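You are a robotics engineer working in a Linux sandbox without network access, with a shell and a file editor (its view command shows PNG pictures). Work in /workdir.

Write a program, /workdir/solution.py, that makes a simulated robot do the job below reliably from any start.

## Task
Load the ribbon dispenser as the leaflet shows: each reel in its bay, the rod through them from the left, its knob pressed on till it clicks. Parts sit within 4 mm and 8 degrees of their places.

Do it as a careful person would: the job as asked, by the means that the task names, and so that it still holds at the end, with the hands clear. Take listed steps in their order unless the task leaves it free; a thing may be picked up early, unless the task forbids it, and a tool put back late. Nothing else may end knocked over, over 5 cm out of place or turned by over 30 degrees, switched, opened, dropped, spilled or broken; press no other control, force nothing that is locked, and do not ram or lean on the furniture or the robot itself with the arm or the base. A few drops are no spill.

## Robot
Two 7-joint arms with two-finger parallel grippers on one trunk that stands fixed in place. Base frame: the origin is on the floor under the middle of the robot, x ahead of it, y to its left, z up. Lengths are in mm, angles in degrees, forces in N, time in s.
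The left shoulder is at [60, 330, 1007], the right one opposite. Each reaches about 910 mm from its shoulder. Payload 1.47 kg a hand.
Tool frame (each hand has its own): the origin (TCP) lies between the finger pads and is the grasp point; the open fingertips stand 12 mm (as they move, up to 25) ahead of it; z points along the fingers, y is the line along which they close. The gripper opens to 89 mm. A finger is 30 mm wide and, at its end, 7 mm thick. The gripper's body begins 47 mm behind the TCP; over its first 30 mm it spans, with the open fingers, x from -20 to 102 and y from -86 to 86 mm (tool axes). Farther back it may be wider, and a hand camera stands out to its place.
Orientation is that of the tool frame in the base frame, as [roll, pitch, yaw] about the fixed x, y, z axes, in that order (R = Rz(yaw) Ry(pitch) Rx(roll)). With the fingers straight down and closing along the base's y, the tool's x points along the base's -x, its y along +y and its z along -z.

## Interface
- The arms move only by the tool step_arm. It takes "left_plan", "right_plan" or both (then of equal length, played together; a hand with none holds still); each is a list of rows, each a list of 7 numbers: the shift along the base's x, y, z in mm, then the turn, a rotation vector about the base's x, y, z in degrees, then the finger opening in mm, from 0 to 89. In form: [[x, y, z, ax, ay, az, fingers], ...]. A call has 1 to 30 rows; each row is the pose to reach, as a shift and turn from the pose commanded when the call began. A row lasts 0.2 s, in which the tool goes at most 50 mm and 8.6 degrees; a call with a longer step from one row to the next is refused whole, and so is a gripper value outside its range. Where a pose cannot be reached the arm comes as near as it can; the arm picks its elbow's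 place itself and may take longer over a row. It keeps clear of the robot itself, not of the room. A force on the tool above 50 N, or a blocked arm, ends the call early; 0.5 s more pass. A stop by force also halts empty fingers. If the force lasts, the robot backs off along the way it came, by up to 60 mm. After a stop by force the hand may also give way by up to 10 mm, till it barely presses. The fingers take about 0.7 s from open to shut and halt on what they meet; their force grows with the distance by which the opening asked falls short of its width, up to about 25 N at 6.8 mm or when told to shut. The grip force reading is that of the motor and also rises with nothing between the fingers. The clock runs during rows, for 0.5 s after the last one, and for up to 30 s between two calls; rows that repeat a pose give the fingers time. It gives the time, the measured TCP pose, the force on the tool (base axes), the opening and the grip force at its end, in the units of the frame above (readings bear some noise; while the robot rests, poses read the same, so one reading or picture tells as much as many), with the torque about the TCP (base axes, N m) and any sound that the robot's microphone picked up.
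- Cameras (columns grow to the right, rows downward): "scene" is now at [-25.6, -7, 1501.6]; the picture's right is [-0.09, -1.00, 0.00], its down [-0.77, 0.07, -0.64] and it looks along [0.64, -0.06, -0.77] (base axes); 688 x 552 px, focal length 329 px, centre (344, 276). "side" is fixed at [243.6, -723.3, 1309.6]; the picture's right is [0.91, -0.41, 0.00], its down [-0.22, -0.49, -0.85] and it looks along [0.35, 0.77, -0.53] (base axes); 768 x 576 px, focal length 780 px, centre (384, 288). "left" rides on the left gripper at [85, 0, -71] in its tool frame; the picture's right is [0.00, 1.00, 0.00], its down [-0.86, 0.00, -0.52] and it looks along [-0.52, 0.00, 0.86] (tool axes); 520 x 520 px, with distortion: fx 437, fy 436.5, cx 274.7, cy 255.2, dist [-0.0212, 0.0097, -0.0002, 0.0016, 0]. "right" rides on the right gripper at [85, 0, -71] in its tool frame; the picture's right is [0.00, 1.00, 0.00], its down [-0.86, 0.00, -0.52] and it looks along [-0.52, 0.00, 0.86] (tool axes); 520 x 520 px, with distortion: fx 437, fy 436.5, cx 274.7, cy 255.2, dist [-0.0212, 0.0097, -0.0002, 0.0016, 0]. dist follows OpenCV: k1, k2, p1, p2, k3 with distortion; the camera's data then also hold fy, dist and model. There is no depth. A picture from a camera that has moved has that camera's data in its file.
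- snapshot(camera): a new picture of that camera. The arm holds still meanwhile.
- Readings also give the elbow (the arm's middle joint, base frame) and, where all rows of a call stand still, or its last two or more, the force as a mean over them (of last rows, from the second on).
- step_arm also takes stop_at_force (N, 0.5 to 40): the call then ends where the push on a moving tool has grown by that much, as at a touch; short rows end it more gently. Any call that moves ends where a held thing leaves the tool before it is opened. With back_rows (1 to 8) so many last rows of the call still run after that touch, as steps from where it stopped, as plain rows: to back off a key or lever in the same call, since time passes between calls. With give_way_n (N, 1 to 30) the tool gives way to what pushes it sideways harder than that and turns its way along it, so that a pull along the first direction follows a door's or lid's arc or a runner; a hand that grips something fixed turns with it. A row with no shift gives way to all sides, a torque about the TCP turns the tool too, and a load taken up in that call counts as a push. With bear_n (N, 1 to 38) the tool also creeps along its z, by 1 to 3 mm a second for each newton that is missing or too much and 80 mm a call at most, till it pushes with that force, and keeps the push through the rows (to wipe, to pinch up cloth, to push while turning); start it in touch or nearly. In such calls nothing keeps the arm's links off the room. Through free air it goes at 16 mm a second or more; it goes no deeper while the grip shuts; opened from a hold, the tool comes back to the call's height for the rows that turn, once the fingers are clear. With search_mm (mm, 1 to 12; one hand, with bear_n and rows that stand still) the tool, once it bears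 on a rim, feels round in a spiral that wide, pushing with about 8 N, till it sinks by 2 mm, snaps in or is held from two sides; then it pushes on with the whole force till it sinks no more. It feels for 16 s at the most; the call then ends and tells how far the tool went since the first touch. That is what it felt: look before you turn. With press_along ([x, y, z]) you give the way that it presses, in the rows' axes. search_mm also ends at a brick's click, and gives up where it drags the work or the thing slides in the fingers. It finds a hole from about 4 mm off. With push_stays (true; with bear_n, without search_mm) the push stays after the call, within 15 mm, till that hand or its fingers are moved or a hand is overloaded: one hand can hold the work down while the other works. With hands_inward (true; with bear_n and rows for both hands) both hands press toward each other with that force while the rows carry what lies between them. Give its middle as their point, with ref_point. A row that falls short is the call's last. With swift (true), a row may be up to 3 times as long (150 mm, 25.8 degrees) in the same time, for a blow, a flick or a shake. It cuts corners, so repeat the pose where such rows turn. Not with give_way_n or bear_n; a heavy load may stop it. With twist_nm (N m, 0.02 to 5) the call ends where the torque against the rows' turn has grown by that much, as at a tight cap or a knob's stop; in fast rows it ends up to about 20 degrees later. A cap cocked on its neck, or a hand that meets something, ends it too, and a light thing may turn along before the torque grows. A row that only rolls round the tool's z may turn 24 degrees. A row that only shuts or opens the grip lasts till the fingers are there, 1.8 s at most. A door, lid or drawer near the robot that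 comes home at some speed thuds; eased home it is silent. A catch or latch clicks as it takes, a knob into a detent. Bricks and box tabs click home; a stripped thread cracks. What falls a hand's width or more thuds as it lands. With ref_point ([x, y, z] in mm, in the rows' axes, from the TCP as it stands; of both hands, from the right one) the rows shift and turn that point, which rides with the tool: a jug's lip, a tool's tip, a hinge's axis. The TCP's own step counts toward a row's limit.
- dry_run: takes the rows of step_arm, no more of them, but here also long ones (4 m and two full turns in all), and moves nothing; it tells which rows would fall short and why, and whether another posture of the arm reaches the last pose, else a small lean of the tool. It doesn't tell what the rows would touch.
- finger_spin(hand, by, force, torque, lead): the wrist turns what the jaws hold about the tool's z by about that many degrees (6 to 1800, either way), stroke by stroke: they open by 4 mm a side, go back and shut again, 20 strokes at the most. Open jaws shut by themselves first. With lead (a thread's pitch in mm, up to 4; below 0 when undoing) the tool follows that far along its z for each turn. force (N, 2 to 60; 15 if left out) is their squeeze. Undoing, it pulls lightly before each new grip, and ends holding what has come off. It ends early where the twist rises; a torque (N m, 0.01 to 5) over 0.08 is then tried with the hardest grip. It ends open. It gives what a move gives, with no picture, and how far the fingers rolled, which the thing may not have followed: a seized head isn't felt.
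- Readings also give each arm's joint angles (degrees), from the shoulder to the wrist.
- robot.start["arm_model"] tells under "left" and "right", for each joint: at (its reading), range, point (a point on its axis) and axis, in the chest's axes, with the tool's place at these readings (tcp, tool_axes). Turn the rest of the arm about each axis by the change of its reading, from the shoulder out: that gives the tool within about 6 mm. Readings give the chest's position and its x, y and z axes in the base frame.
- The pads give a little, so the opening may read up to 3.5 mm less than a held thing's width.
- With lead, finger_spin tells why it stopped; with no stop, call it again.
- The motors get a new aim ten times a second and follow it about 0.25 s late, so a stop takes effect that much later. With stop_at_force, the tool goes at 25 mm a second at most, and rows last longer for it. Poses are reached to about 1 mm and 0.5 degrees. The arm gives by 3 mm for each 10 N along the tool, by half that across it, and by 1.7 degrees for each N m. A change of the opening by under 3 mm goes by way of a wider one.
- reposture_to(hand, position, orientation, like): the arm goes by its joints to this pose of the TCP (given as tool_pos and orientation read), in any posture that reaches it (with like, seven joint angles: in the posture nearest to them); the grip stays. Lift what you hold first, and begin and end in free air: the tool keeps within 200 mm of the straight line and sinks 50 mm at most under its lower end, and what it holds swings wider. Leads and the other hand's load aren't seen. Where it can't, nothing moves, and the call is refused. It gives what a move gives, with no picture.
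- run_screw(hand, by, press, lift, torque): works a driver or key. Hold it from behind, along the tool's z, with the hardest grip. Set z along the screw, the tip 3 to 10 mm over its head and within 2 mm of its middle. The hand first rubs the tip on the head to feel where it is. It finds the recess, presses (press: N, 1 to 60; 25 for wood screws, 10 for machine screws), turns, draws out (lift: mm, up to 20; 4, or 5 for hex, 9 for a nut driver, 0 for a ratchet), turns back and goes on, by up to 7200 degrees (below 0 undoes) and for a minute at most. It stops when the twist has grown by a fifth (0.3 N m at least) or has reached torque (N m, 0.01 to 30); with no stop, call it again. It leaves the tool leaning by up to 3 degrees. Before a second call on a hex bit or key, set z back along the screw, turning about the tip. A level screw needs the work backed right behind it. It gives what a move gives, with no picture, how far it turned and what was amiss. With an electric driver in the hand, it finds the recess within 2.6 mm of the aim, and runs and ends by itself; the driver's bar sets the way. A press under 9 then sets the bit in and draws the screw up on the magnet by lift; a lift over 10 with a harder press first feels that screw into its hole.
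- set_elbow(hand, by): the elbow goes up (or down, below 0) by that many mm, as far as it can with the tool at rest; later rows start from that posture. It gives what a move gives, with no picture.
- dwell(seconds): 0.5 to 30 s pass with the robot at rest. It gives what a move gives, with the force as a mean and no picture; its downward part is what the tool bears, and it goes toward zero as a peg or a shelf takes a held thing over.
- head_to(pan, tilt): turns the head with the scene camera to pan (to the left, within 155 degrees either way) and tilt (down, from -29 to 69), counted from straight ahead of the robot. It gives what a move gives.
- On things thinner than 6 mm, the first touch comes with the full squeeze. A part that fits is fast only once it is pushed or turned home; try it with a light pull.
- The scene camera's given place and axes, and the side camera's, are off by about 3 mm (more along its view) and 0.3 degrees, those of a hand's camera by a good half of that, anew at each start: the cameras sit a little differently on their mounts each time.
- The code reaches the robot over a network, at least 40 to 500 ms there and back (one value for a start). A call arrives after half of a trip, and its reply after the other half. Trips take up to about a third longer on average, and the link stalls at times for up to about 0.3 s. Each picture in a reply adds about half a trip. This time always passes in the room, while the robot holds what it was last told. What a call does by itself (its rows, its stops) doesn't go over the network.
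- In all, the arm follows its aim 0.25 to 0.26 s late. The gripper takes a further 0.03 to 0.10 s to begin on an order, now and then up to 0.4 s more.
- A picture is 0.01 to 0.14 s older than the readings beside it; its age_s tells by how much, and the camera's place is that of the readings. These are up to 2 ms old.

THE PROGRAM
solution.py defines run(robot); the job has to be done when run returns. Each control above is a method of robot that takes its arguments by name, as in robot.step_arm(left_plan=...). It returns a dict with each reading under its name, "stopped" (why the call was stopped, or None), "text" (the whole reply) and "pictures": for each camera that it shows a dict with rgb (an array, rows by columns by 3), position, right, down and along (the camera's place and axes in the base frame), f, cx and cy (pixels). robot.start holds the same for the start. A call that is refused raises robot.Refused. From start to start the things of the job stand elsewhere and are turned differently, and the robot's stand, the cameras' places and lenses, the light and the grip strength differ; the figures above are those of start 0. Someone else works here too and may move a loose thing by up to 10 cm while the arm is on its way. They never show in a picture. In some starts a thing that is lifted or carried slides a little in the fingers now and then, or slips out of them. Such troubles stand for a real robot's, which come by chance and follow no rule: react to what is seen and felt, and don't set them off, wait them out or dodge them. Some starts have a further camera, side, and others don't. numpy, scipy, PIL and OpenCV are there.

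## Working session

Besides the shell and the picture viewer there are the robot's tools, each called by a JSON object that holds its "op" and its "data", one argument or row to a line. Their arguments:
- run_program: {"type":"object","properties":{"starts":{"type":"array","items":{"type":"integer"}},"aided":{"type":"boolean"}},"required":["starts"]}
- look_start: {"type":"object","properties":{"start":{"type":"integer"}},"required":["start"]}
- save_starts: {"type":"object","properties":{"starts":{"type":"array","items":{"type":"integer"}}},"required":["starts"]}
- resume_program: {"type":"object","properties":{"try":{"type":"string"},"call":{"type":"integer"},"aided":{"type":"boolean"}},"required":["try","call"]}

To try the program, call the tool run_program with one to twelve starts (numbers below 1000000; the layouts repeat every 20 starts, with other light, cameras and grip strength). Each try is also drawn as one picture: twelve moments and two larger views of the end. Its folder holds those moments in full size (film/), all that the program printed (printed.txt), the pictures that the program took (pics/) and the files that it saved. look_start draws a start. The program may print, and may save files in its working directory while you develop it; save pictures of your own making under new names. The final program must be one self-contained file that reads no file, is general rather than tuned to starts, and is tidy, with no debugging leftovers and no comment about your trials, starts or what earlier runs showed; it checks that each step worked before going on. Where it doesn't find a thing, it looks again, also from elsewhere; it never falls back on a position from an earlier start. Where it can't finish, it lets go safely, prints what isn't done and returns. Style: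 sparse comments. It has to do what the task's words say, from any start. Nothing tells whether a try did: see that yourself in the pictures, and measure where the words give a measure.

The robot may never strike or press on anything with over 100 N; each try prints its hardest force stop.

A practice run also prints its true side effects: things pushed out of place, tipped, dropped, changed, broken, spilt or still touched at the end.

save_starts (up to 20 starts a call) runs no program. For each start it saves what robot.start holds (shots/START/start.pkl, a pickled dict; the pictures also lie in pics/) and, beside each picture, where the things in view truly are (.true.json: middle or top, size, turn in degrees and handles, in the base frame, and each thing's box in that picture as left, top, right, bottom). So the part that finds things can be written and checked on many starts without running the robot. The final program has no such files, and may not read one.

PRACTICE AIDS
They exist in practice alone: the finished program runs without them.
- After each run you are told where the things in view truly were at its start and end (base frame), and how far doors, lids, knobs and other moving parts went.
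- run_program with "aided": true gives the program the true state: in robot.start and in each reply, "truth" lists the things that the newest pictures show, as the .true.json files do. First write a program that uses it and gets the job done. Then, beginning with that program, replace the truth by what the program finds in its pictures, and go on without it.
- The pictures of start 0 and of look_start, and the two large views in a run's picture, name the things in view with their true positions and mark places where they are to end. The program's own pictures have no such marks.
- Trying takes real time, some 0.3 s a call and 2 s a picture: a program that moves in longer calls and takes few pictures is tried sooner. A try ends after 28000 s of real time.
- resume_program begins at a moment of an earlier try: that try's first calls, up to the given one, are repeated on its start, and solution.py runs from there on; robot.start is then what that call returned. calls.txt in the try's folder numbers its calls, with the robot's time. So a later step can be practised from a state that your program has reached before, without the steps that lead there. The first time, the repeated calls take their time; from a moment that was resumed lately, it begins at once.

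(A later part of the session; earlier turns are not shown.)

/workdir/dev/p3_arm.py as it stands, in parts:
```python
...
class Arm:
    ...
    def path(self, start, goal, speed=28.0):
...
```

```bash
cd /workdir; python - <<'E'
import glob,cv2,numpy as np,os
d='runs/030_start3006'
calls=[l.split() for l in open(d+'/calls.txt')]
snaps=[(int(c[0]),c[1]) for c in calls if c[-1]=='snapshot']
f=[x for x in sorted(glob.glob(d+'/pics/*.png')) if not os.path.basename(x).startswith('000')]
print(len(snaps),len(f))
L=[(s,x) for s,x in zip(snaps,f) if float(s[1])>560]
print([(s[0],s[1],os.path.basename(x)) for s,x in L])
ims=[]
for s,x in [p for p in L if 'scene' not in p[1]][:24]:
    im=cv2.resize(cv2.imread(x),(260,260),interpolation=cv2.INTER_AREA); cv2.putText(im,os.path.basename(x)[:-4],(5,20),0,.6,(0,0,255),2); ims.append(im)
cv2.imwrite('/tmp/m.png',np.vstack([np.hstack(ims[i:i+6]) for i in range(0,24,6)]))
E
```

```text
93 93
[(232, '567.1', '267_left.png'), (240, '580.9', '276_left.png'), (252, '611.9', '289_scene.png'), (255, '618.3', '292_right.png'), (259, '628.9', '296_right.png'), (263, '639.0', '300_right.png'), (273, '658.6', '311_right.png'), (277, '664.1', '315_right.png'), (288, '690.8', '327_right.png'), (291, '700.0', '330_scene.png'), (294, '706.4', '333_right.png'), (298, '716.8', '337_right.png'), (302, '726.8', '341_right.png'), (311, '745.0', '351_right.png'), (315, '750.1', '355_right.png'), (326, '776.7', '366_right.png'), (329, '786.0', '370_scene.png'), (332, '792.4', '373_right.png'), (335, '801.5', '376_right.png'), (339, '810.9', '380_right.png'), (349, '830.2', '391_right.png'), (353, '835.4', '395_right.png'), (364, '861.6', '406_right.png'), (367, '871.1', '409_scene.png'), (370, '877.6', '412_right.png'), (374, '888.2', '416_right.png'), (378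, '897.7', '420_right.png'), (387, '915.8', '429_right.png'), (391, '920.8', '434_right.png'), (402, '947.4', '445_right.png'), (405, '956.6', '448_scene.png'), (408, '963.1', '451_right.png'), (411, '972.1', '454_right.png'), (415, '982.4', '458_right.png'), (424, '1000.9', '467_right.png'), (428, '1005.8', '471_right.png'), (439, '1032.3', '483_right.png'), (442, '1041.5', '486_scene.png'), (445, '1048.1', '489_right.png'), (449, '1058.5', '493_right.png'), (453, '1067.1', '497_right.png'), (462, '1085.1', '506_right.png'), (469, '1101.7', '514_right.png'), (491, '1140.9', '536_right.png')]
```

View /tmp/m.png

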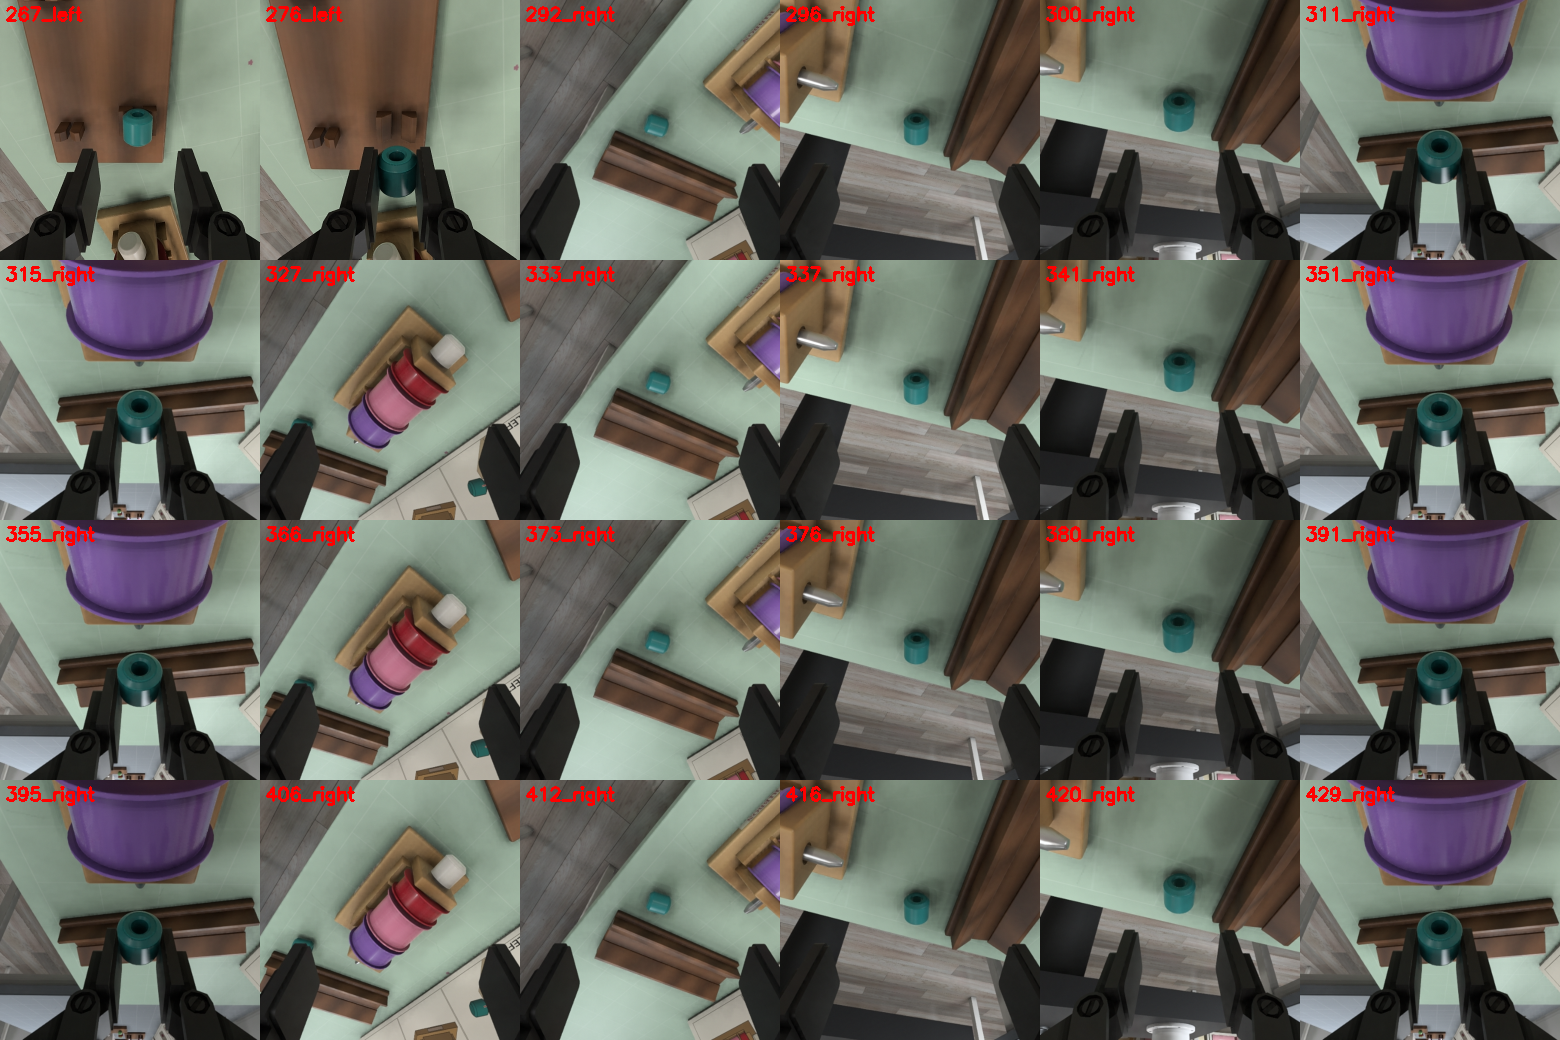

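```bash
cd /workdir; md5sum solution.py dev_bak6/final_v2.py; wc -l solution.py dev/p*.py; ls runs | tail -5
```

```text
a8091bfd268e6eea5d35a663e3cbca89  solution.py
a8091bfd268e6eea5d35a663e3cbca89  dev_bak6/final_v2.py
  1559 solution.py
    48 dev/p0_dev.py
   314 dev/p1_geom.py
   292 dev/p2_see.py
   199 dev/p3_arm.py
   777 dev/p4_job.py
  3189 total
030_start3005
030_start3006
030_start3007
030_start3008
030_start3009
```

```bash
cd /workdir; cat dev/p4_job.py
```

```text
from p3_arm import *  #IMPORT


class Workplace:
    """Looks for things, and moves the hands and what they hold among them."""

    def __init__(self, robot):
        self.link = Link(robot)
        self.arms = self.left, self.right = Arm(self.link, 'left'), Arm(self.link, 'right')
        self.stand, self.rod, self.knob, self.leaflet = Stand(), Rod(), Knob(), Leaflet()
        self.reels = [Reel('red reel', 18, -34.6, (0.92, 0.05, 0.25, 0.12)),
                      Reel('pink reel', 34, -4.0, (0.45, 0.12, 0.11, 0.09)),
                      Reel('purple reel', 26, 30.6, (0.26, 0.43, 0.11, 0.14))]
        self.bodies = [self.stand, *self.reels, self.rod, self.knob, self.leaflet]
        self.middle, self.tried, self.misses, self.setbacks = np.array([620, -50, TABLE + 25]), [], 0, 0
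        self.overview = self.distances = self.clutter = None

    def other(self, arm):
        return self.left if arm is self.right else self.right

    def nearest(self, point):
        return sorted(self.arms, key=lambda arm: size((arm.shoulder - point)[:2]))

    def loaded(self):
        return [body for body in self.bodies if body.carrier is self.stand]

    def on_axis(self, x, z=HOLE):
        return self.stand.pose @ (x, 0, z)

    def snap(self, arm=None):
        name = arm.name if arm else 'scene'
        self.link('dwell', seconds=0.5)
        picture = self.link('snapshot', camera=name)['pictures'][name]
        given = camera_pose(picture)
        if arm:
            given.p = arm.pose @ arm.mount.p
            arm.check_load()
        hands = [(hand_shape(a.gap, 6 if a is arm else 10), a.pose) for a in self.arms]
        return View(picture, arm.camera if arm else Camera(), given, self.bodies, hands)

    def points(self, arm, pose, gap=None):
        points, body = hand_points(round(arm.gap) if gap is None else gap), arm.load
        return pose @ (np.r_[points, body.local @ np.r_[body.shape.corners, body.shape.skin]] if body else points)

    def clear(self, points, margin, but=(), caution=1.0):
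        for body in self.bodies:
            if body.local and body not in but and not body.held:
                near, needed = body.pose.inv() @ points, margin + caution * body.berth
                near = near[size(near) < size(body.shape.corners).max() + needed]
                if len(near) and body.shape.distance(near) < needed:
                    return False
        return points[:, 2].min() > TABLE + min(margin, 2)

    def apart(self, points, arm, pose):
        return hand_shape(arm.gap, 10).distance(pose.inv() @ points) > 35

    def raised(self, arm, pose, extra=0):
        height = TABLE + (arm.load.height if arm.load else 95) + extra
        return pose + Z * max(0, height - self.points(arm, pose)[:, 2].min())

    def travel(self, arm, goal, alone=True):
        """Up as far as needed, across and gently down."""
        if alone:
            self.park(self.other(arm))
        for wary, back, extra in itertools.product((True, False), (0, -60, -130), (0, 20, 40, 80)):
            start, end = self.raised(arm, arm.aim, extra), self.raised(arm, goal, extra)
            stops = start, start + back * X, end + back * X, end
            way = arm.path(*stops[1:3], 12)
            if (all(self.clear(self.points(arm, pose), 5) for pose in way)
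                    and all(arm.reaches(pose, 0.1) for pose in way[::4] if wary)):
                break
        else:
            raise Trouble(f'there is no free way for the {arm.name} hand')
        if end.p[2] < goal.p[2] + 12:
            return arm.move(*stops, goal)
        arm.move(*stops)
        if not arm.feel(goal.p - arm.aim.p, 6, 5):
            raise Trouble(f'the {arm.name} hand met something on its way down')

    def untwist(self, arm):
        """Takes a twisted arm into the open without turning its hand, and straightens it there."""
        if arm.twisted:
            with contextlib.suppress(Trouble):
                self.travel(arm, Pose(arm.rest.p, arm.aim.R), alone=False)
            if arm.pose.p[2] > TABLE + 170:
                arm.straighten()

    def park(self, arm):
        self.unload(arm)
        self.untwist(arm)
        if size(arm.pose.step_to(arm.rest)) > 15:
            self.travel(arm, arm.rest, alone=False)
            if abs(arm.read('joint angles')[2]) > 20:
                arm.straighten()

    def look(self, arm, target, toward, distance=215, slope=58, beside=()):
        """A picture of target, taken looking toward a heading or as near to it as the arm can."""
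        choices = []
        for aside, steeper, yaw in lattice(range(-180, 180, 15), (-10, 0, 12), range(-100, 101, 50)):
            sight = turn((toward + aside) * Z) @ turn((slope + steeper) * Y) @ X
            R = tool(toward + aside + 180 + yaw)
            R = swing(R @ arm.mount.R[:, 2], sight) @ R
            cost = abs(aside) + abs(steeper) + between(R[:, 2], -Z)
            choices.append((cost, Pose(target - distance * sight - R @ arm.mount.p, R)))
        for _, pose in sorted(choices, key=lambda choice: choice[0]):
            points = self.points(arm, pose, 89)
            if (points[:, 2].min() > TABLE + 70 and self.clear(points, 15) and arm.reaches(pose)
                    and all(self.apart(points, self.other(arm), there) for there in beside)):
                arm.opening = 89
                self.travel(arm, pose, alone=not beside)
                return self.snap(arm)
        raise Trouble(f'the {arm.name} camera cannot get a view')

    def survey(self):
        """Pictures the table, and maps its edges and what is on it besides the stand."""
        for arm in self.arms:
            self.park(arm)
        view = self.overview = self.snap()
        if self.stand.local:
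            back = self.stand.pose.inv()
            free = view.sample(view.table(self.stand.pose.p), view.project(CELLS))
            free |= self.stand.shape.hides(back @ view.pose.p, back @ CELLS, 12)
            free = cv2.medianBlur(free.reshape(len(GRID[0]), -1).astype(np.uint8), 3)
            inward = np.cumsum(free, 0)
            self.clutter = (free == 0) & (inward > 5)
            # The table's front face looks like 20 mm more of its top.
            self.distances = CELL * cv2.distanceTransform(np.pad(free & (inward > 5), 1), cv2.DIST_L2, 5)[1:-1, 1:-1]
            dev_image('room', self.distances)  #DEV

    def hints(self, body):
        if body.local:
            yield body.pose.p[:2]
        for _ in range(2):
            self.survey()
            yield from (spot[:2] for spot in self.overview.spots(body, self.middle, 480, 2))
        yield from (self.middle + lattice([0], [150, -150, 0, 300, -300], [0]))[:, :2]

    def locate(self, body, hand=None, side=0):
        """Finds a body with a hand camera; gives the arm and its picture."""
        for n, hint in enumerate(self.hints(body), side + self.misses):
            spot = np.r_[hint, TABLE + body.middle]
            for _ in range(2):
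                arm = self.nearest(spot)[0]
                if hand and size((hand.shoulder - spot)[:2]) < 725:
                    arm = hand
                view = self.look(arm, spot, arm.sense * (-50, -130, 60)[n % 3], 230)
                if not self.search(body, view, spot):
                    break
                off, spot[:2] = size((body.pose.p - spot)[:2]), body.pose.p[:2]
                if off < 45:
                    return arm, view
        self.misses += 1
        raise Trouble(f'the {body.name} was not found')

    def search(self, body, view, spot):
        there = self.track(body, view)
        moved = view.find(body, spot, 170, view.match(body) + 0.02 if there else body.sure)
        if moved and body is self.stand:
            self.orient([view])
        if moved: dev_note('search', body, view)  #DEV
        return there or moved

    def likeliest(self, body, poses, views):
        """Of several poses of a body, takes the one that suits it and its contents best."""
        family, found = [b for b in self.bodies if body in (b, b.carrier)], []
        for body.pose in poses:
            fit([body], views)
            found.append((sum(view.match(b) for view in views for b in family), body.pose))
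        body.pose = max(found, key=lambda pair: pair[0])[1]
        dev_print('likeliest', np.array([m for m, _ in found]))  #DEV

    def orient(self, views):
        self.likeliest(self.stand, [self.stand.pose @ flat((0, 0, 0), yaw) for yaw in (0, 180)], views)

    def track(self, body, view, reach=8):
        """Refits a body near where it should be; tells whether it is there."""
        if not body.local:
            return False
        before = body.local
        fit([body], [view], (reach, 5, 2))
        dev_note('track', body, view)  #DEV
        if view.match(body) > body.sure - 0.06 * body.local.near(before, 1.5, 1.5):
            return True
        body.local = before
        return False

    def follow(self, body, view, within=10):
        before = body.pose
        if not self.track(body, view, 14) or size(before.p - body.pose.p) > within:
            raise Trouble(f'the {body.name} is not where it was')

    def calibrate(self, arm):
        """Finds how the camera sits on the hand, from three views of the stand."""
        if not arm.camera.rough:
            return
        stand = self.stand
        seen, view = self.locate(stand, arm)
        found = [(view, stand.pose.p, view.match(stand))] if seen is arm else []
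        for toward in (-50, -150, 80)[len(found):]:
            view = self.look(arm, self.on_axis(0, 25), arm.sense * (toward + 15 * (self.setbacks % 3)))
            if not self.search(stand, view, self.on_axis(0, 25)):
                raise Trouble('the stand is not where it was')
            found.append((view, stand.pose.p, view.match(stand)))
        views, places, matches = zip(*found)
        unknowns = np.vstack([np.c_[X, Y, -view.pose.R] for view in views])
        x, y, *shift = np.linalg.lstsq(unknowns, np.ravel(np.array(places) - TABLE * Z), rcond=None)[0]
        stand.pose, arm.camera.error, arm.camera.rough = flat((x, y, TABLE), stand.pose.yaw), Pose(shift), False
        fit([stand], views, (5, 3, 2), arm.camera)
        self.orient(views)
        fit([stand], views, (4, 2), arm.camera)
        dev_note(f'calibrate {Pose().step_to(arm.camera.error)} {np.array(matches)}', stand, *views)  #DEV
        if any(view.match(stand) < max(stand.sure, match - 0.08) for view, match in zip(views, matches)):
            arm.camera = Camera(rough=True)
            raise Trouble('the views of the stand disagree')
        chroma = np.vstack([view.probe(view.chroma, stand, stand.shape.skin) for view in views])
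        arm.camera.tinge = np.clip(np.median(chroma, 0) - stand.tint[:2], -0.12, 0.12)

    def room(self, points):
        return self.distances[cell(points)]

    def space(self, points):
        outside = np.abs(self.stand.pose.inv() @ points)[..., :2] - (80, 42)
        return np.minimum(self.room(points), size(np.maximum(outside, 0)))

    def stretch(self, points, arms=()):
        return np.max([size((points - arm.shoulder)[..., :2]) for arm in arms or self.arms], 0)

    def grips(self, body):
        """Tool poses that close across a round part's diameter, or on its ends; the firmest first."""
        pose, tip, choices = body.pose + body.hold.x * body.pose.axis, fingertip(body.width), []
        line, by_ends = np.linspace(-1, 1, 12) * body.hold.span, body.hold.by_ends
        lying = abs(pose.axis[2]) < 0.85
        if by_ends and not lying:
            return []
        pose.p[2] = max(pose.p[2], TABLE + SHAFT + 1)
        bottom = (pose @ body.shape.ring(0, body.radius)[0])[:, 2].min() - body.half * abs(pose.axis[2])
        floor = max(bottom, TABLE) + (body.sunk if lying and bottom > TABLE + 5 and not body.cramped else 2.5)
        across, deep = lattice(np.arange(-18, 18.1, 1.5), np.arange(-3, 19, 1.0)).T
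        yaws = pose.yaw + 90 * by_ends + np.arange(0, 360, 180 if lying else 30)
        leans = (0, -12, 12) if body.cramped and lying and not by_ends else (0,)
        for yaw, tilt, lean in lattice(yaws, range(-30, 61, 10), leans):
            R = turn(lean * pose.axis) @ tool(yaw, tilt)
            along = pose.axis * (pose.axis @ R[:, 1])
            R = swing(R[:, 1], unit(along if by_ends else R[:, 1] - along)) @ R
            x, _, z = X if by_ends else pose.axis @ R
            covered = (np.clip((16 - np.abs(across[:, None] + x * line)) / 2, 0, 1)
                       * np.clip((deep[:, None] - z * line + 1) / 7, 0, 1)).mean(1)
            places = pose.p - np.c_[across, 0 * deep, tip - deep] @ R.T
            lowest = places[:, 2] + tip * R[2, 2] - 15 * abs(R[2, 0]) - (body.width / 2 + 18) * abs(R[2, 1])
            awkward = 0.004 * abs(tilt - body.tilt) + 0.02 * abs(lean)
            worth = covered - awkward - 0.01 * np.abs(across) - 0.003 * np.abs(deep - 8)
            good = np.flatnonzero((lowest >= floor) & (covered > 0.25))
            while len(good):
                best = good[worth[good].argmax()]
                choices.append((worth[best], Pose(places[best], R)))
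                good = good[size(places[good] - places[best]) > (2.5 if lying else 6)]
        return [pose for _, pose in sorted(choices, key=lambda choice: -choice[0])]

    def fits(self, body, pose, margin):
        """Whether the hand has room there, both shut on the body and opened."""
        shut, opened = (hand_points(gap) for gap in (body.width, body.width + 22))
        housing, caution = pose @ opened[opened[:, 2] < -50], 0.2 if body.cramped else 1
        return (not self.clutter[cell(housing[housing[:, 2] < TABLE + 42])].any()
                and all(self.clear(pose @ points, margin, [body], caution) for points in (shut, opened)))

    def plan(self, arm, body, uses, suits):
        """A grip that suits, and is free here and at one of the tool poses that uses gives for it."""
        known, useless = {}, set()

        def reaches(pose):
            key = (*pose.R.round(1).ravel(), *pose.p // 50)
            if key not in known:
                known[key] = arm.reaches(pose, 0.8) and arm.reaches(self.raised(arm, pose), 0.4)
            return known[key]

        for pose in self.grips(body):
            grip = pose.inv() @ body.pose
            kind = (*grip.p.round(), *grip.axis.round(1))
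            if kind not in useless and reaches(pose) and suits(pose) and self.fits(body, pose, 2 - body.cramped):
                if any(reaches(use) and self.fits(body, use, 2) for use in uses(grip)):
                    return pose
                useless.add(kind)
        return None

    def pick(self, arm, body, view, uses):
        """Takes a part that view shows; tells whether there was a grip for it."""
        opening, vacant = body.width + 22, view.vacancy(body)
        cradled = abs(body.pose.axis[2]) < 0.12 and body.pose.p[2] > TABLE + body.perch and body.hold == body.holds[0]

        def suits(pose):
            points = pose @ hand_points(opening)
< truncated lines 292-454 >
...se, 0.5) and self.fits(body, pose, margin):
                    return arm, n
            self.unload(arm)
        raise Trouble(f'the {body.name} cannot be turned the right way')

    def examine(self, body, hand):
        """Finds a part and those beside it; of the knob, also the end with the hole."""
        self.survey()
        arm, view = self.locate(body, hand)
        for part in (*self.reels, self.knob):
            if part is not body and not part.carrier and not self.search(part, view, body.pose.p):
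                if part.local and view.shows(part.pose.p[None], part)[0]:
                    part.local = None
        for _ in range(2 if body is self.knob else 0):
            pose = body.pose
            close = self.look(arm, pose.p, pose.yaw if arm.sense * pose.axis[1] < 0 else pose.yaw + 180, 190, 48)
            if not self.search(body, close, pose.p) or size(pose.p - body.pose.p) > 14:
                raise Trouble('the knob is not where it was')
            fit([body], [view, close])
            self.face_knob(close)
            if abs(body.pose.axis @ close.pose.R[:, 2]) > 0.4:
                break
        return view

    def face_knob(self, view):
        """Tells the knob's two ends apart; gives whether they were the other way round."""
        knob = self.knob
        wrong = (view.hole(knob) > 0) != (knob.pose.axis @ (view.pose.p - knob.pose.p) > 0)
        if wrong:
            knob.pose = knob.pose @ flat((0, 0, 0), 180)
        dev_note(f'hole {view.hole(knob):.2f}', knob, view)  #DEV
        return wrong


class Job(Workplace):
    def prepare(self):
        for arm in self.arms:
            arm.fingers(89)
            arm.straighten()
        for pan, tilt in ((0, 52), (-12, 46), (12, 58)):
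            self.link('head_to', pan=pan, tilt=tilt)
            self.survey()
            for spot in self.overview.spots(self.stand, self.middle, 350, 2):
                if self.overview.find_leaflet(self.leaflet, spot + 150 * X):
                    dev_note('leaflet', self.leaflet, self.overview)  #DEV
                    self.stand.pose = flat((*spot[:2], TABLE), -90)
                    return
        raise Trouble('the stand and its leaflet were not found')

    def handy(self):
        return abs(wrap(self.stand.pose.yaw + 90)) < 20 and self.stretch(self.stand.pose.p) < 715

    def set_stand(self):
        """Brings the stand where both hands reach it, with its left end to the left."""
        stand = self.stand
        near = self.nearest(stand.pose.p)[0]
        self.calibrate(near)
        self.survey()
        if not self.handy() or self.room(stand.pose @ stand.foot).min() < 15:
            room = self.room(CELLS[:, None] + flat((0, 0, 0), -90) @ stand.foot).min(1)
            worth = (3 * np.minimum(room, 30) + np.minimum(room, 70) - 0.2 * size(CELLS - stand.pose.p)
                     - 2 * np.maximum(self.stretch(CELLS) - 650, 0) - 1000 * (room < 8))
            self.carry_stand(flat(CELLS[worth.argmax()], -90))
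            if not self.other(near).camera.rough:
                self.verify()
        self.calibrate(self.other(near))
        if not self.handy():
            raise Trouble('the stand is not in its working place')

    def carry_stand(self, place):
        stand, family = self.stand, [self.stand, *self.loaded()]
        goals = place, flat(place.p, stand.pose.yaw + wrap(place.yaw - stand.pose.yaw) / 3)
        for goal, tilt, arm, end in itertools.product(goals, (0, 15, -15), self.nearest(stand.pose.p), (180, 0)):
            grip = Pose(43 * Z, tool(end, tilt))
            if all(arm.reaches(pose @ grip + up * Z, spare) and self.clear(pose @ grip @ hand_points(89), 5, family)
                   for pose in (stand.pose, goal) for up, spare in ((0, 0.8), (75, 0.4))):
                break
        else:
            raise Trouble('no hand can carry the stand')
        self.park(self.other(arm))
        arm.opening, target = 89, goal @ grip
        self.travel(arm, stand.pose @ grip + 75 * Z)
        self.follow(stand, self.snap(arm))
        arm.move(stand.pose @ grip + 35 * Z)
        if not arm.feel(-35 * Z, 5, 4):
            raise Trouble('the fingers met something at the stand')
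        arm.settle(stand.pose @ grip, 1.0)
        arm.take(stand, 60)
        way = arm.path(arm.aim, target)
        lift = 8 if min(self.room(pose @ stand.local @ stand.foot).min() for pose in way) > 10 else 75
        if all(self.clear(self.points(arm, pose + lift * Z), 3) for pose in way):
            arm.move(arm.aim + lift * Z, target + lift * Z, target + 8 * Z)
        else:
            self.travel(arm, target + 8 * Z)
        self.let_go(arm, 8)
        stand.drop()

    def refit(self, arm):
        """Measures the held part and the stand in one new picture."""
        view = self.snap(arm)
        self.measure_load(arm, view)
        self.follow(self.stand, view)
        return view

    def load_reel(self, reel):
        stand, outward = self.stand, reel.place.p[0] / 33

        def seats(grip):
            return [placing(grip, stand.pose @ reel.place.p + Z, side * np.sign(grip.axis[0]) * stand.pose.axis)
                    for side in (-1, 1)]

        def seat():
            self.refit(arm)
            self.check_grip(arm, seats(reel.local)[side] + 5 * Z)
            return seats(reel.local)[side]

        def enters(aside):
            pose, along = seat(), stand.pose.axis
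            for height, depth in ((21, 3), (18, 3.5)):
                arm.settle(pose + height * Z + (aside + 0.6 * outward) * along, 0.9, along)
                if not arm.feel(-depth * Z, 3, 0.5):
                    arm.move(arm.pose + 4 * Z)
                    return False
            return True

        arm, side = self.fetch(reel, self.arms[::-1], seats)
        self.travel(arm, seats(reel.local)[side] + 62 * Z)
        arm.settle(seat() + 50 * Z + -2.2 * outward * stand.pose.axis, 1.0)
        if not arm.feel(-27 * Z, 3, 3):
            raise Trouble(f'the {reel.name} met something over its bay')
        if not any(map(enters, (0, 0.9, -0.9, 0, 1.8, -1.8))):
            raise Trouble(f'the {reel.name} does not go into its bay')
        if arm.feel(-10 * Z, 4, 1.5):
            arm.feel(-6 * Z, 2.5, 0.6)
        arm.release(stand)
        arm.move(arm.aim + 75 * Z)
        self.verify(arm)

    def seated(self, part, view):
        part.local = part.place
        seen = self.track(part, view)
        askew = between(part.local.axis, part.place.axis)
        dev_note(f'verify {askew:.1f}', part, view)  #DEV
        return seen and size(part.local.p - part.place.p) < 3.5 and askew < 6

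    def verify(self, hand=None):
        """Finds the stand anew and checks what it holds; a part that is amiss in three views counts as loose."""
        doubtful = self.loaded()[-1:] if self.rod in self.loaded() else self.loaded()
        if self.rod.local and not self.rod.carrier and self.threaded(self.rod) > 0:
            # A rod that hangs halfway in levers the reels up till it is drawn out.
            doubtful = []
        for side in range(3):
            view = self.locate(self.stand, hand, side)[1]
            doubtful = [part for part in doubtful if not self.seated(part, view)]
            if not doubtful:
                return
        for part in doubtful:
            part.ride(None)
        raise Trouble('not in place: ' + ', '.join(part.name for part in doubtful))

    def entered(self, grip, depth, droop=0.0):
        """The tool pose that has the rod so far into the stand, with its head level with the holes."""
        return placing(grip, self.on_axis(depth - WALL - TIP), self.stand.pose.R @ turn(droop * Y) @ X)

    def sight_rod(self):
        """Brings the rod before the left wall, and measures it there from above and from the side."""
        stand, rod, arm = self.stand, self.rod, self.left
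        self.travel(arm, self.entered(rod.local, -18) + 20 * Z, alone=False)
        self.measure_load(arm, self.snap(arm))
        self.check_grip(arm, self.entered(rod.local, HOME - 2))
        sweep = [self.entered(rod.local, depth) + up * Z for depth in (-18, 60, HOME) for up in (0, 25)]
        self.follow(stand, self.look(self.right, self.on_axis(-70, 45), stand.pose.yaw + 145, 310, 38, sweep))
        self.travel(arm, self.entered(rod.local, -18), alone=False)
        own, view = self.snap(arm), self.snap(self.right)
        self.measure_load(arm, own)
        self.follow(stand, view)
        droops = [Pose(rod.pose.p, turn(pitch * arm.pose.R[:, 1]) @ rod.pose.R) for pitch in range(-6, 7, 2)]
        self.likeliest(rod, droops, [own, view])
        dev_note('rod', rod, own, view)  #DEV
        if min(own.match(rod), view.match(rod)) < rod.sure:
            raise Trouble('the views of the rod disagree')

    def push_rod(self, droop):
        """Pushes the rod into each wall and reel in turn; tells whether it got home."""
        stand, rod, arm = self.stand, self.rod, self.left
        arm.settle(self.entered(rod.local, -6, droop), 0.5)
        for depth in (8, 19, 42, 80, 107, HOME):
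            arm.feel((depth - self.threaded(rod)) * stand.pose.axis, 9, 2.5)
            view = self.snap(self.right)
            self.likeliest(stand, [stand.pose + pushed * stand.pose.axis for pushed in (0, 5, 10)], [view])
            self.follow(stand, view)
            dev_print('pushed', depth, round(self.threaded(rod), 1), arm.read('mean force'), arm.read('moment'))  #DEV
            if self.threaded(rod) < depth - 4:
                return False
            arm.settle(self.entered(rod.local, self.threaded(rod), droop), 0.8)
            if depth == 80:
                # Loose for a moment, the rod lines itself up with the holes.
                arm.fingers(rod.width + 10)
                arm.fingers(0)
        return True

    def thread_rod(self):
        rod, arm = self.rod, self.left
        self.fetch(rod, [arm], lambda grip: [self.entered(grip, HOME + 2)] if grip.axis[0] > 0 else [])
        for droop in (0.5, 1.3, -0.3, 2.0, -1.0):
            self.sight_rod()
            if self.push_rod(droop):
                break
            self.withdraw(arm)
            if not arm.load:
                raise Trouble('the rod is stuck')
        else:
            raise Trouble('the rod does not go through')
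        arm.release(self.stand)
        self.withdraw(arm)
        if not self.seated(rod, self.snap(self.right)):
            self.verify(self.right)

    def back_rod(self):
        """Sets the left hand's shut fingertips against the rod's head."""
        arm, along = self.left, self.stand.pose.axis
        stop = Pose(R=turn(self.stand.pose.R @ (-30 * Y)) @ tool(self.stand.pose.yaw + 90))
        finger = (0, 7 * np.sign(stop.R[:, 1] @ along), fingertip(0))
        stop.p = self.on_axis(-WALL - 2 * SHOULDER - 9) - stop.R @ finger
        arm.fingers(0)
        self.travel(arm, stop, alone=False)
        arm.settle(stop, 1.0)
        arm.feel(9.5 * along, 2.5, 1)

    def press_knob(self):
        stand, knob, arm = self.stand, self.knob, self.right

        def off_wall(grip, gap):
            return placing(grip, self.on_axis(WALL + 12 + gap, knob.place.p[2]), -stand.pose.axis)

        def slides(aside):
            self.refit(arm)
            before = off_wall(knob.local, 21) + stand.pose.R @ aside
            arm.settle(before, 0.5)
            if arm.feel(-11 * stand.pose.axis, 4, 1):
                return True
            arm.move(before)
            return False

        self.fetch(knob, [arm], lambda grip: [off_wall(grip, -2)] if grip.axis[0] > 0 else [])
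        self.travel(arm, off_wall(knob.local, 30) + 15 * Z)
        if self.face_knob(self.refit(arm)):
            raise Trouble('the knob is held the wrong way round')
        self.check_grip(arm, off_wall(knob.local, 1))
        self.travel(arm, off_wall(knob.local, 30))
        self.back_rod()
        along, self.link.clicked = stand.pose.axis, False
        if not any(slides(1.6 * aside) for aside in (0 * Z, -Z, Z, -Y, Y)):
            raise Trouble('the knob does not slide onto the rod')
        for _ in range(14):
            if self.link.clicked or size(arm.read('ft_force')) > 22:
                break
            arm.feel(-2 * along, 20, 0.7)
        arm.relax()
        self.left.move(self.left.aim + -12 * along)
        for hand in self.arms:
            self.withdraw(hand)
        if knob.carrier is not stand:
            raise Trouble('the knob is not fast')
        self.verify(arm)

    def draw_out(self, arm):
        if arm.load is self.stand:
            self.unload(arm)
            self.stand.drop()
        self.withdraw(arm)

    def recover(self):
        """Draws the hands out, empties them and looks at the stand again."""
        for arm in self.arms:
            with contextlib.suppress(Trouble):
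                arm.relax()
        for step, arm in itertools.product((self.draw_out, self.untwist, self.unload), self.arms):
            step(arm)
        if self.stand.local:
            self.verify()

    def remaining(self):
        """The steps that are still to do, in their order."""
        steps = [('finding the stand', self.prepare, self.stand.local),
                 ('setting the stand', self.set_stand, not any(arm.camera.rough for arm in self.arms) and self.handy())]
        steps += [(f'loading the {reel.name}', functools.partial(self.load_reel, reel), reel in self.loaded())
                  for reel in self.reels]
        steps += [('threading the rod', self.thread_rod, self.rod in self.loaded()),
                  ('pressing the knob on', self.press_knob, self.knob in self.loaded())]
        return [(name, step) for name, step, done in steps if not done and not steps[-1][2]]

    def work(self):
        failures, shaken = collections.Counter(), False
        while shaken or self.remaining():
            name, step = (self.remaining() + [('checking', None)])[0]
            try:
                (self.recover if shaken else step)()
                shaken = False
            except (Trouble, ValueError) as trouble:
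                print(f'While {name}: {trouble}.')
                dev_trouble(trouble)  #DEV
                failures[name], self.setbacks, shaken = failures[name] + 1, self.setbacks + 1, True
                if failures[name] > 9 or self.misses > 2:
                    raise

    def leave(self):
        """Empties and parks the hands, as far as that can be done."""
        for step, arm in itertools.product((self.draw_out, self.park), self.arms):
            with contextlib.suppress(Trouble, ValueError):
                step(arm)


def run(robot):
    job = Job(robot)
    dev_start(job)  #DEV
    try:
        job.work()
        print('The dispenser is loaded.')
    except (Trouble, ValueError) as trouble:
        undone = ', '.join(name for name, _ in job.remaining()) or 'the last check'
        print(f'Stopped, since {trouble}. Not done: {undone}.')
    job.leave()
    dev_end(job)  #DEV
```

```bash
cd /workdir; sed -n 285,460p dev/p4_job.py
```

```text
    def pick(self, arm, body, view, uses):
        """Takes a part that view shows; tells whether there was a grip for it."""
        opening, vacant = body.width + 22, view.vacancy(body)
        cradled = abs(body.pose.axis[2]) < 0.12 and body.pose.p[2] > TABLE + body.perch and body.hold == body.holds[0]

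        def suits(pose):
            points = pose @ hand_points(opening)
            return (not any(pose.near(tried, 30, 25) for tried in self.tried)
                    and (body.cramped or cradled and pose.R[2, 2] < -0.92 or vacant(points[points[:, 2] < TABLE + 30])))

        pose = self.plan(arm, body, uses, suits)
        if pose is None:
            return False
        self.park(self.other(arm))
        self.tried.append(pose)
        arm.opening = opening
        self.travel(arm, pose @ Pose(-48 * Z))
        close, before = self.snap(arm), body.pose
        self.follow(body, close, 12)
        fit([body], [close, view], (5, 3, 2))
        if close.match(body) < body.sure:
            self.follow(body, close)
        dev_note('pick', body, close, view)  #DEV
        pose = Pose(body.pose.p, swing(before.axis, body.pose.axis)) @ (pose + -before.p)
        pose = self.plan(arm, body, uses, functools.partial(pose.near, mm=6, degrees=8)) or pose
        if not self.fits(body, pose, 0.3):
            raise Trouble(f'the {body.name} cannot be gripped as planned')
        arm.move(pose @ Pose(-32 * Z))
        if not arm.feel(pose.p - arm.pose.p, 4, 4) and not arm.pose.near(pose, 3, 3):
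            arm.move(pose @ Pose(-48 * Z))
            raise Trouble(f'the fingers met something at the {body.name}')
        arm.settle(pose, 1.0)
        if arm.touches:
            arm.move(arm.pose + 2 * Z)
        arm.take(body, body.width)
        body.local.p[1] = 0
        self.withdraw(arm)
        if not arm.load:
            raise Trouble(f'the {body.name} holds fast')
        self.tried.clear()
        return True

    def threaded(self, body):
        """How far the rod is into the stand, or the knob on the rod's end."""
        mouth, front = (-WALL, TIP) if body is self.rod else (HOME - WALL, 12)
        x, *aside = body.pose.inv() @ self.on_axis(mouth)
        askew = between(body.pose.axis, self.stand.pose.R @ body.place.axis)
        return front - x if size(aside) < 8 and askew < 30 and x > -15 else -np.inf

    def withdraw(self, arm):
        """Raises the hand, having drawn off a threaded rod or knob; a part that holds fast is let go."""
        part = arm.load
        if part in (self.rod, self.knob) and self.threaded(part) > -4:
            if part is self.rod:
                hole = self.on_axis(-WALL)
                arm.move(Pose(hole, swing(part.pose.axis, self.stand.pose.axis)) @ (arm.aim + -hole))
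            if not arm.feel(-(self.threaded(part) + 8) * part.pose.axis, 1.6 if part is self.knob else 4, 1.5):
                dev_print('pulled', self.stand.pose.inv() @ part.pose.p, self.link.clicked)  #DEV
                arm.relax()
                self.leave_fast(arm)
        low = arm.aim
        rise = self.raised(arm, low).p[2] - low.p[2]
        if arm.load and rise > 1:
            arm.move(low + min(rise, 10) * Z)
            self.link('dwell', seconds=1.5)
            dev_print('weight', arm.read('mean force'))  #DEV
            if arm.read('mean force')[2] < -1:
                arm.move(low)
                self.leave_fast(arm)
        if rise > 1:
            arm.move(self.raised(arm, low))

    def leave_fast(self, arm):
        part = arm.load
        arm.release(self.stand if size(self.stand.pose @ part.place.p - part.pose.p) < 12 else None)

    def measure_load(self, arm, view):
        """Finds how the held part sits in the fingers."""
        body = arm.load
        match = view.match(body) if self.track(body, view, 14) else 0
        if match < 0.55:
            pivot = body.pose.R.T @ arm.pose.R[:, 1]
            rotations = [body.pose.R @ turn(pivot * pitch) for pitch in range(-60, 61, 6)]
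            if not view.find_near(body, rotations, max(body.sure, match + 0.03)) and not match:
                raise Trouble(f'the {body.name} does not show in the fingers')
            dev_note(f'slid {match:.2f}', body, view)  #DEV

    def check_grip(self, arm, pose):
        if not self.fits(arm.load, pose, 0) or not arm.reaches(pose, 0.2):
            raise Trouble(f'the {arm.load.name} sits badly in the fingers')

    def places(self, body, *arms):
        """Free places that these arms reach and where the part has not lain yet, the roomiest first."""
        space, stretch, places = self.space(CELLS), self.stretch(CELLS, arms), []
        worth = (4 * np.minimum(space, 55) - 3 * np.maximum(stretch - 700, 0) - 0.1 * stretch
                 - 0.08 * size(CELLS - body.pose.p) - 1000 * (space < 15))
        for _ in range(6):
            spot = CELLS[worth.argmax()]
            places += [flat(spot, yaw) for yaw in body.headings]
            worth[size(CELLS - spot) < 30] -= 1000
        return [place for place in places if not any(place.near(old, 25, 15) for old in body.laid)]

    def lays(self, body, places, give, grip):
        """Tool poses that lay a part on its side, or up to give degrees off that for a more upright hand."""
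        R = placing(grip, 0 * X, X).R
        R = turn(unit(np.cross(R[:, 2], -Z)) * min(give, between(R[:, 2], -Z))) @ R
        bottom, fingertips = ((points @ R[2]).min() for points in (grip @ body.shape.corners, hand_points(body.width)))
        if bottom > fingertips + 2 + give / 4:
            return []
        low = Pose(R @ grip.p * (-1, -1, 0) + max(0.5 - bottom, 2.5 - fingertips) * Z, R)
        return [place @ low for place in places if self.space(place @ low @ grip @ body.shape.skin).min() > 8]

    def resorts(self, body, arm):
        """Ways for an arm to put a part down, those first that bring it to the hand that will use it."""
        user = {self.rod: self.left, self.knob: self.right}.get(body, arm)
        hand, own = Pose((body.radius + 18) * Z, tool(0)), self.places(body, arm)
        opened = hand @ hand_points(round(2 * body.radius) + 22)
        handy = [place for place in self.places(body, arm, user)
                 if self.clear(place @ opened, 4, [body]) and user.reaches(place @ hand)]
        return [functools.partial(self.lays, body, places, give)
                for places, give in ((handy, 0), (handy, 22), (own, 0), (own, 22), (own, 90))]

    def let_go(self, arm, depth):
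        """Lowers what the hand holds till it touches down, and leaves it there."""
        if arm.feel(-(depth - 4) * Z):
            arm.feel(-9 * Z, 1.8, 0.6)
        arm.relax()
        arm.release()
        self.withdraw(arm)

    def unload(self, arm):
        """Puts what the hand holds back where it lay, or else on the table."""
        body = arm.load
        if not body:
            return
        if body is not self.stand:
            self.track(body, self.snap(arm), 14)
            poses = [placing(body.local, arm.origin.p, arm.origin.axis)] if arm.origin else []
            for pose in poses + [pose for lays in self.resorts(body, arm) for pose in lays(body.local)]:
                above = self.points(arm, pose + 5 * Z)
                if arm.reaches(pose, 0.5) and self.fits(body, pose, 0) and self.clear(above, 1):
                    self.travel(arm, pose + 15 * Z)
                    body.laid.append(flat((*body.pose.p[:2], TABLE), body.pose.yaw))
                    return self.let_go(arm, 15)
        self.let_go(arm, self.points(arm, arm.aim)[:, 2].min() - TABLE)

    def grasp(self, body, arms, uses):
        """Takes a part for one of its uses or, failing that, in a way that lets it be laid down better."""
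        view = self.examine(body, arms[0])
        origin, resorts = body.pose, {arm: self.resorts(body, arm) for arm in self.nearest(body.pose.p)}
        direct = [(arm, body.holds[0], uses) for arm in arms]
        good, poor = ([(arm, hold, resorts[arm][n]) for n in kinds for hold in body.holds for arm in resorts]
                      for kinds in ((0, 1), (2, 3, 4)))
        likely = sorted(direct + good, key=lambda way: len(self.tried) > 1 and way[1] == body.holds[0])
        for ways, body.cramped in itertools.product((likely, poor), (False, True)):
            for arm, body.hold, way in ways:
                if self.pick(arm, body, view, way):
                    arm.origin = origin if way is uses and abs(origin.axis[2]) < 0.12 else None
                    return
        self.tried, body.local = [], None
        raise Trouble(f'no hand can grip the {body.name}')

    def fetch(self, body, arms, uses):
        """Has one of arms hold a part for one of its uses, if need be by way of the table; gives both."""
        for _ in range(4):
            self.grasp(body, arms, uses)
            arm = body.carrier
            direct = arm in arms and body.hold == body.holds[0]
            for margin, (n, pose) in itertools.product((1.9, 0.3), enumerate(uses(body.local) if direct else [])):
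                if arm.reaches(pose, 0.5) and self.fits(body, pose, margin):
                    return arm, n
            self.unload(arm)
        raise Trouble(f'the {body.name} cannot be turned the right way')

    def examine(self, body, hand):
        """Finds a part and those beside it; of the knob, also the end with the hole."""
```

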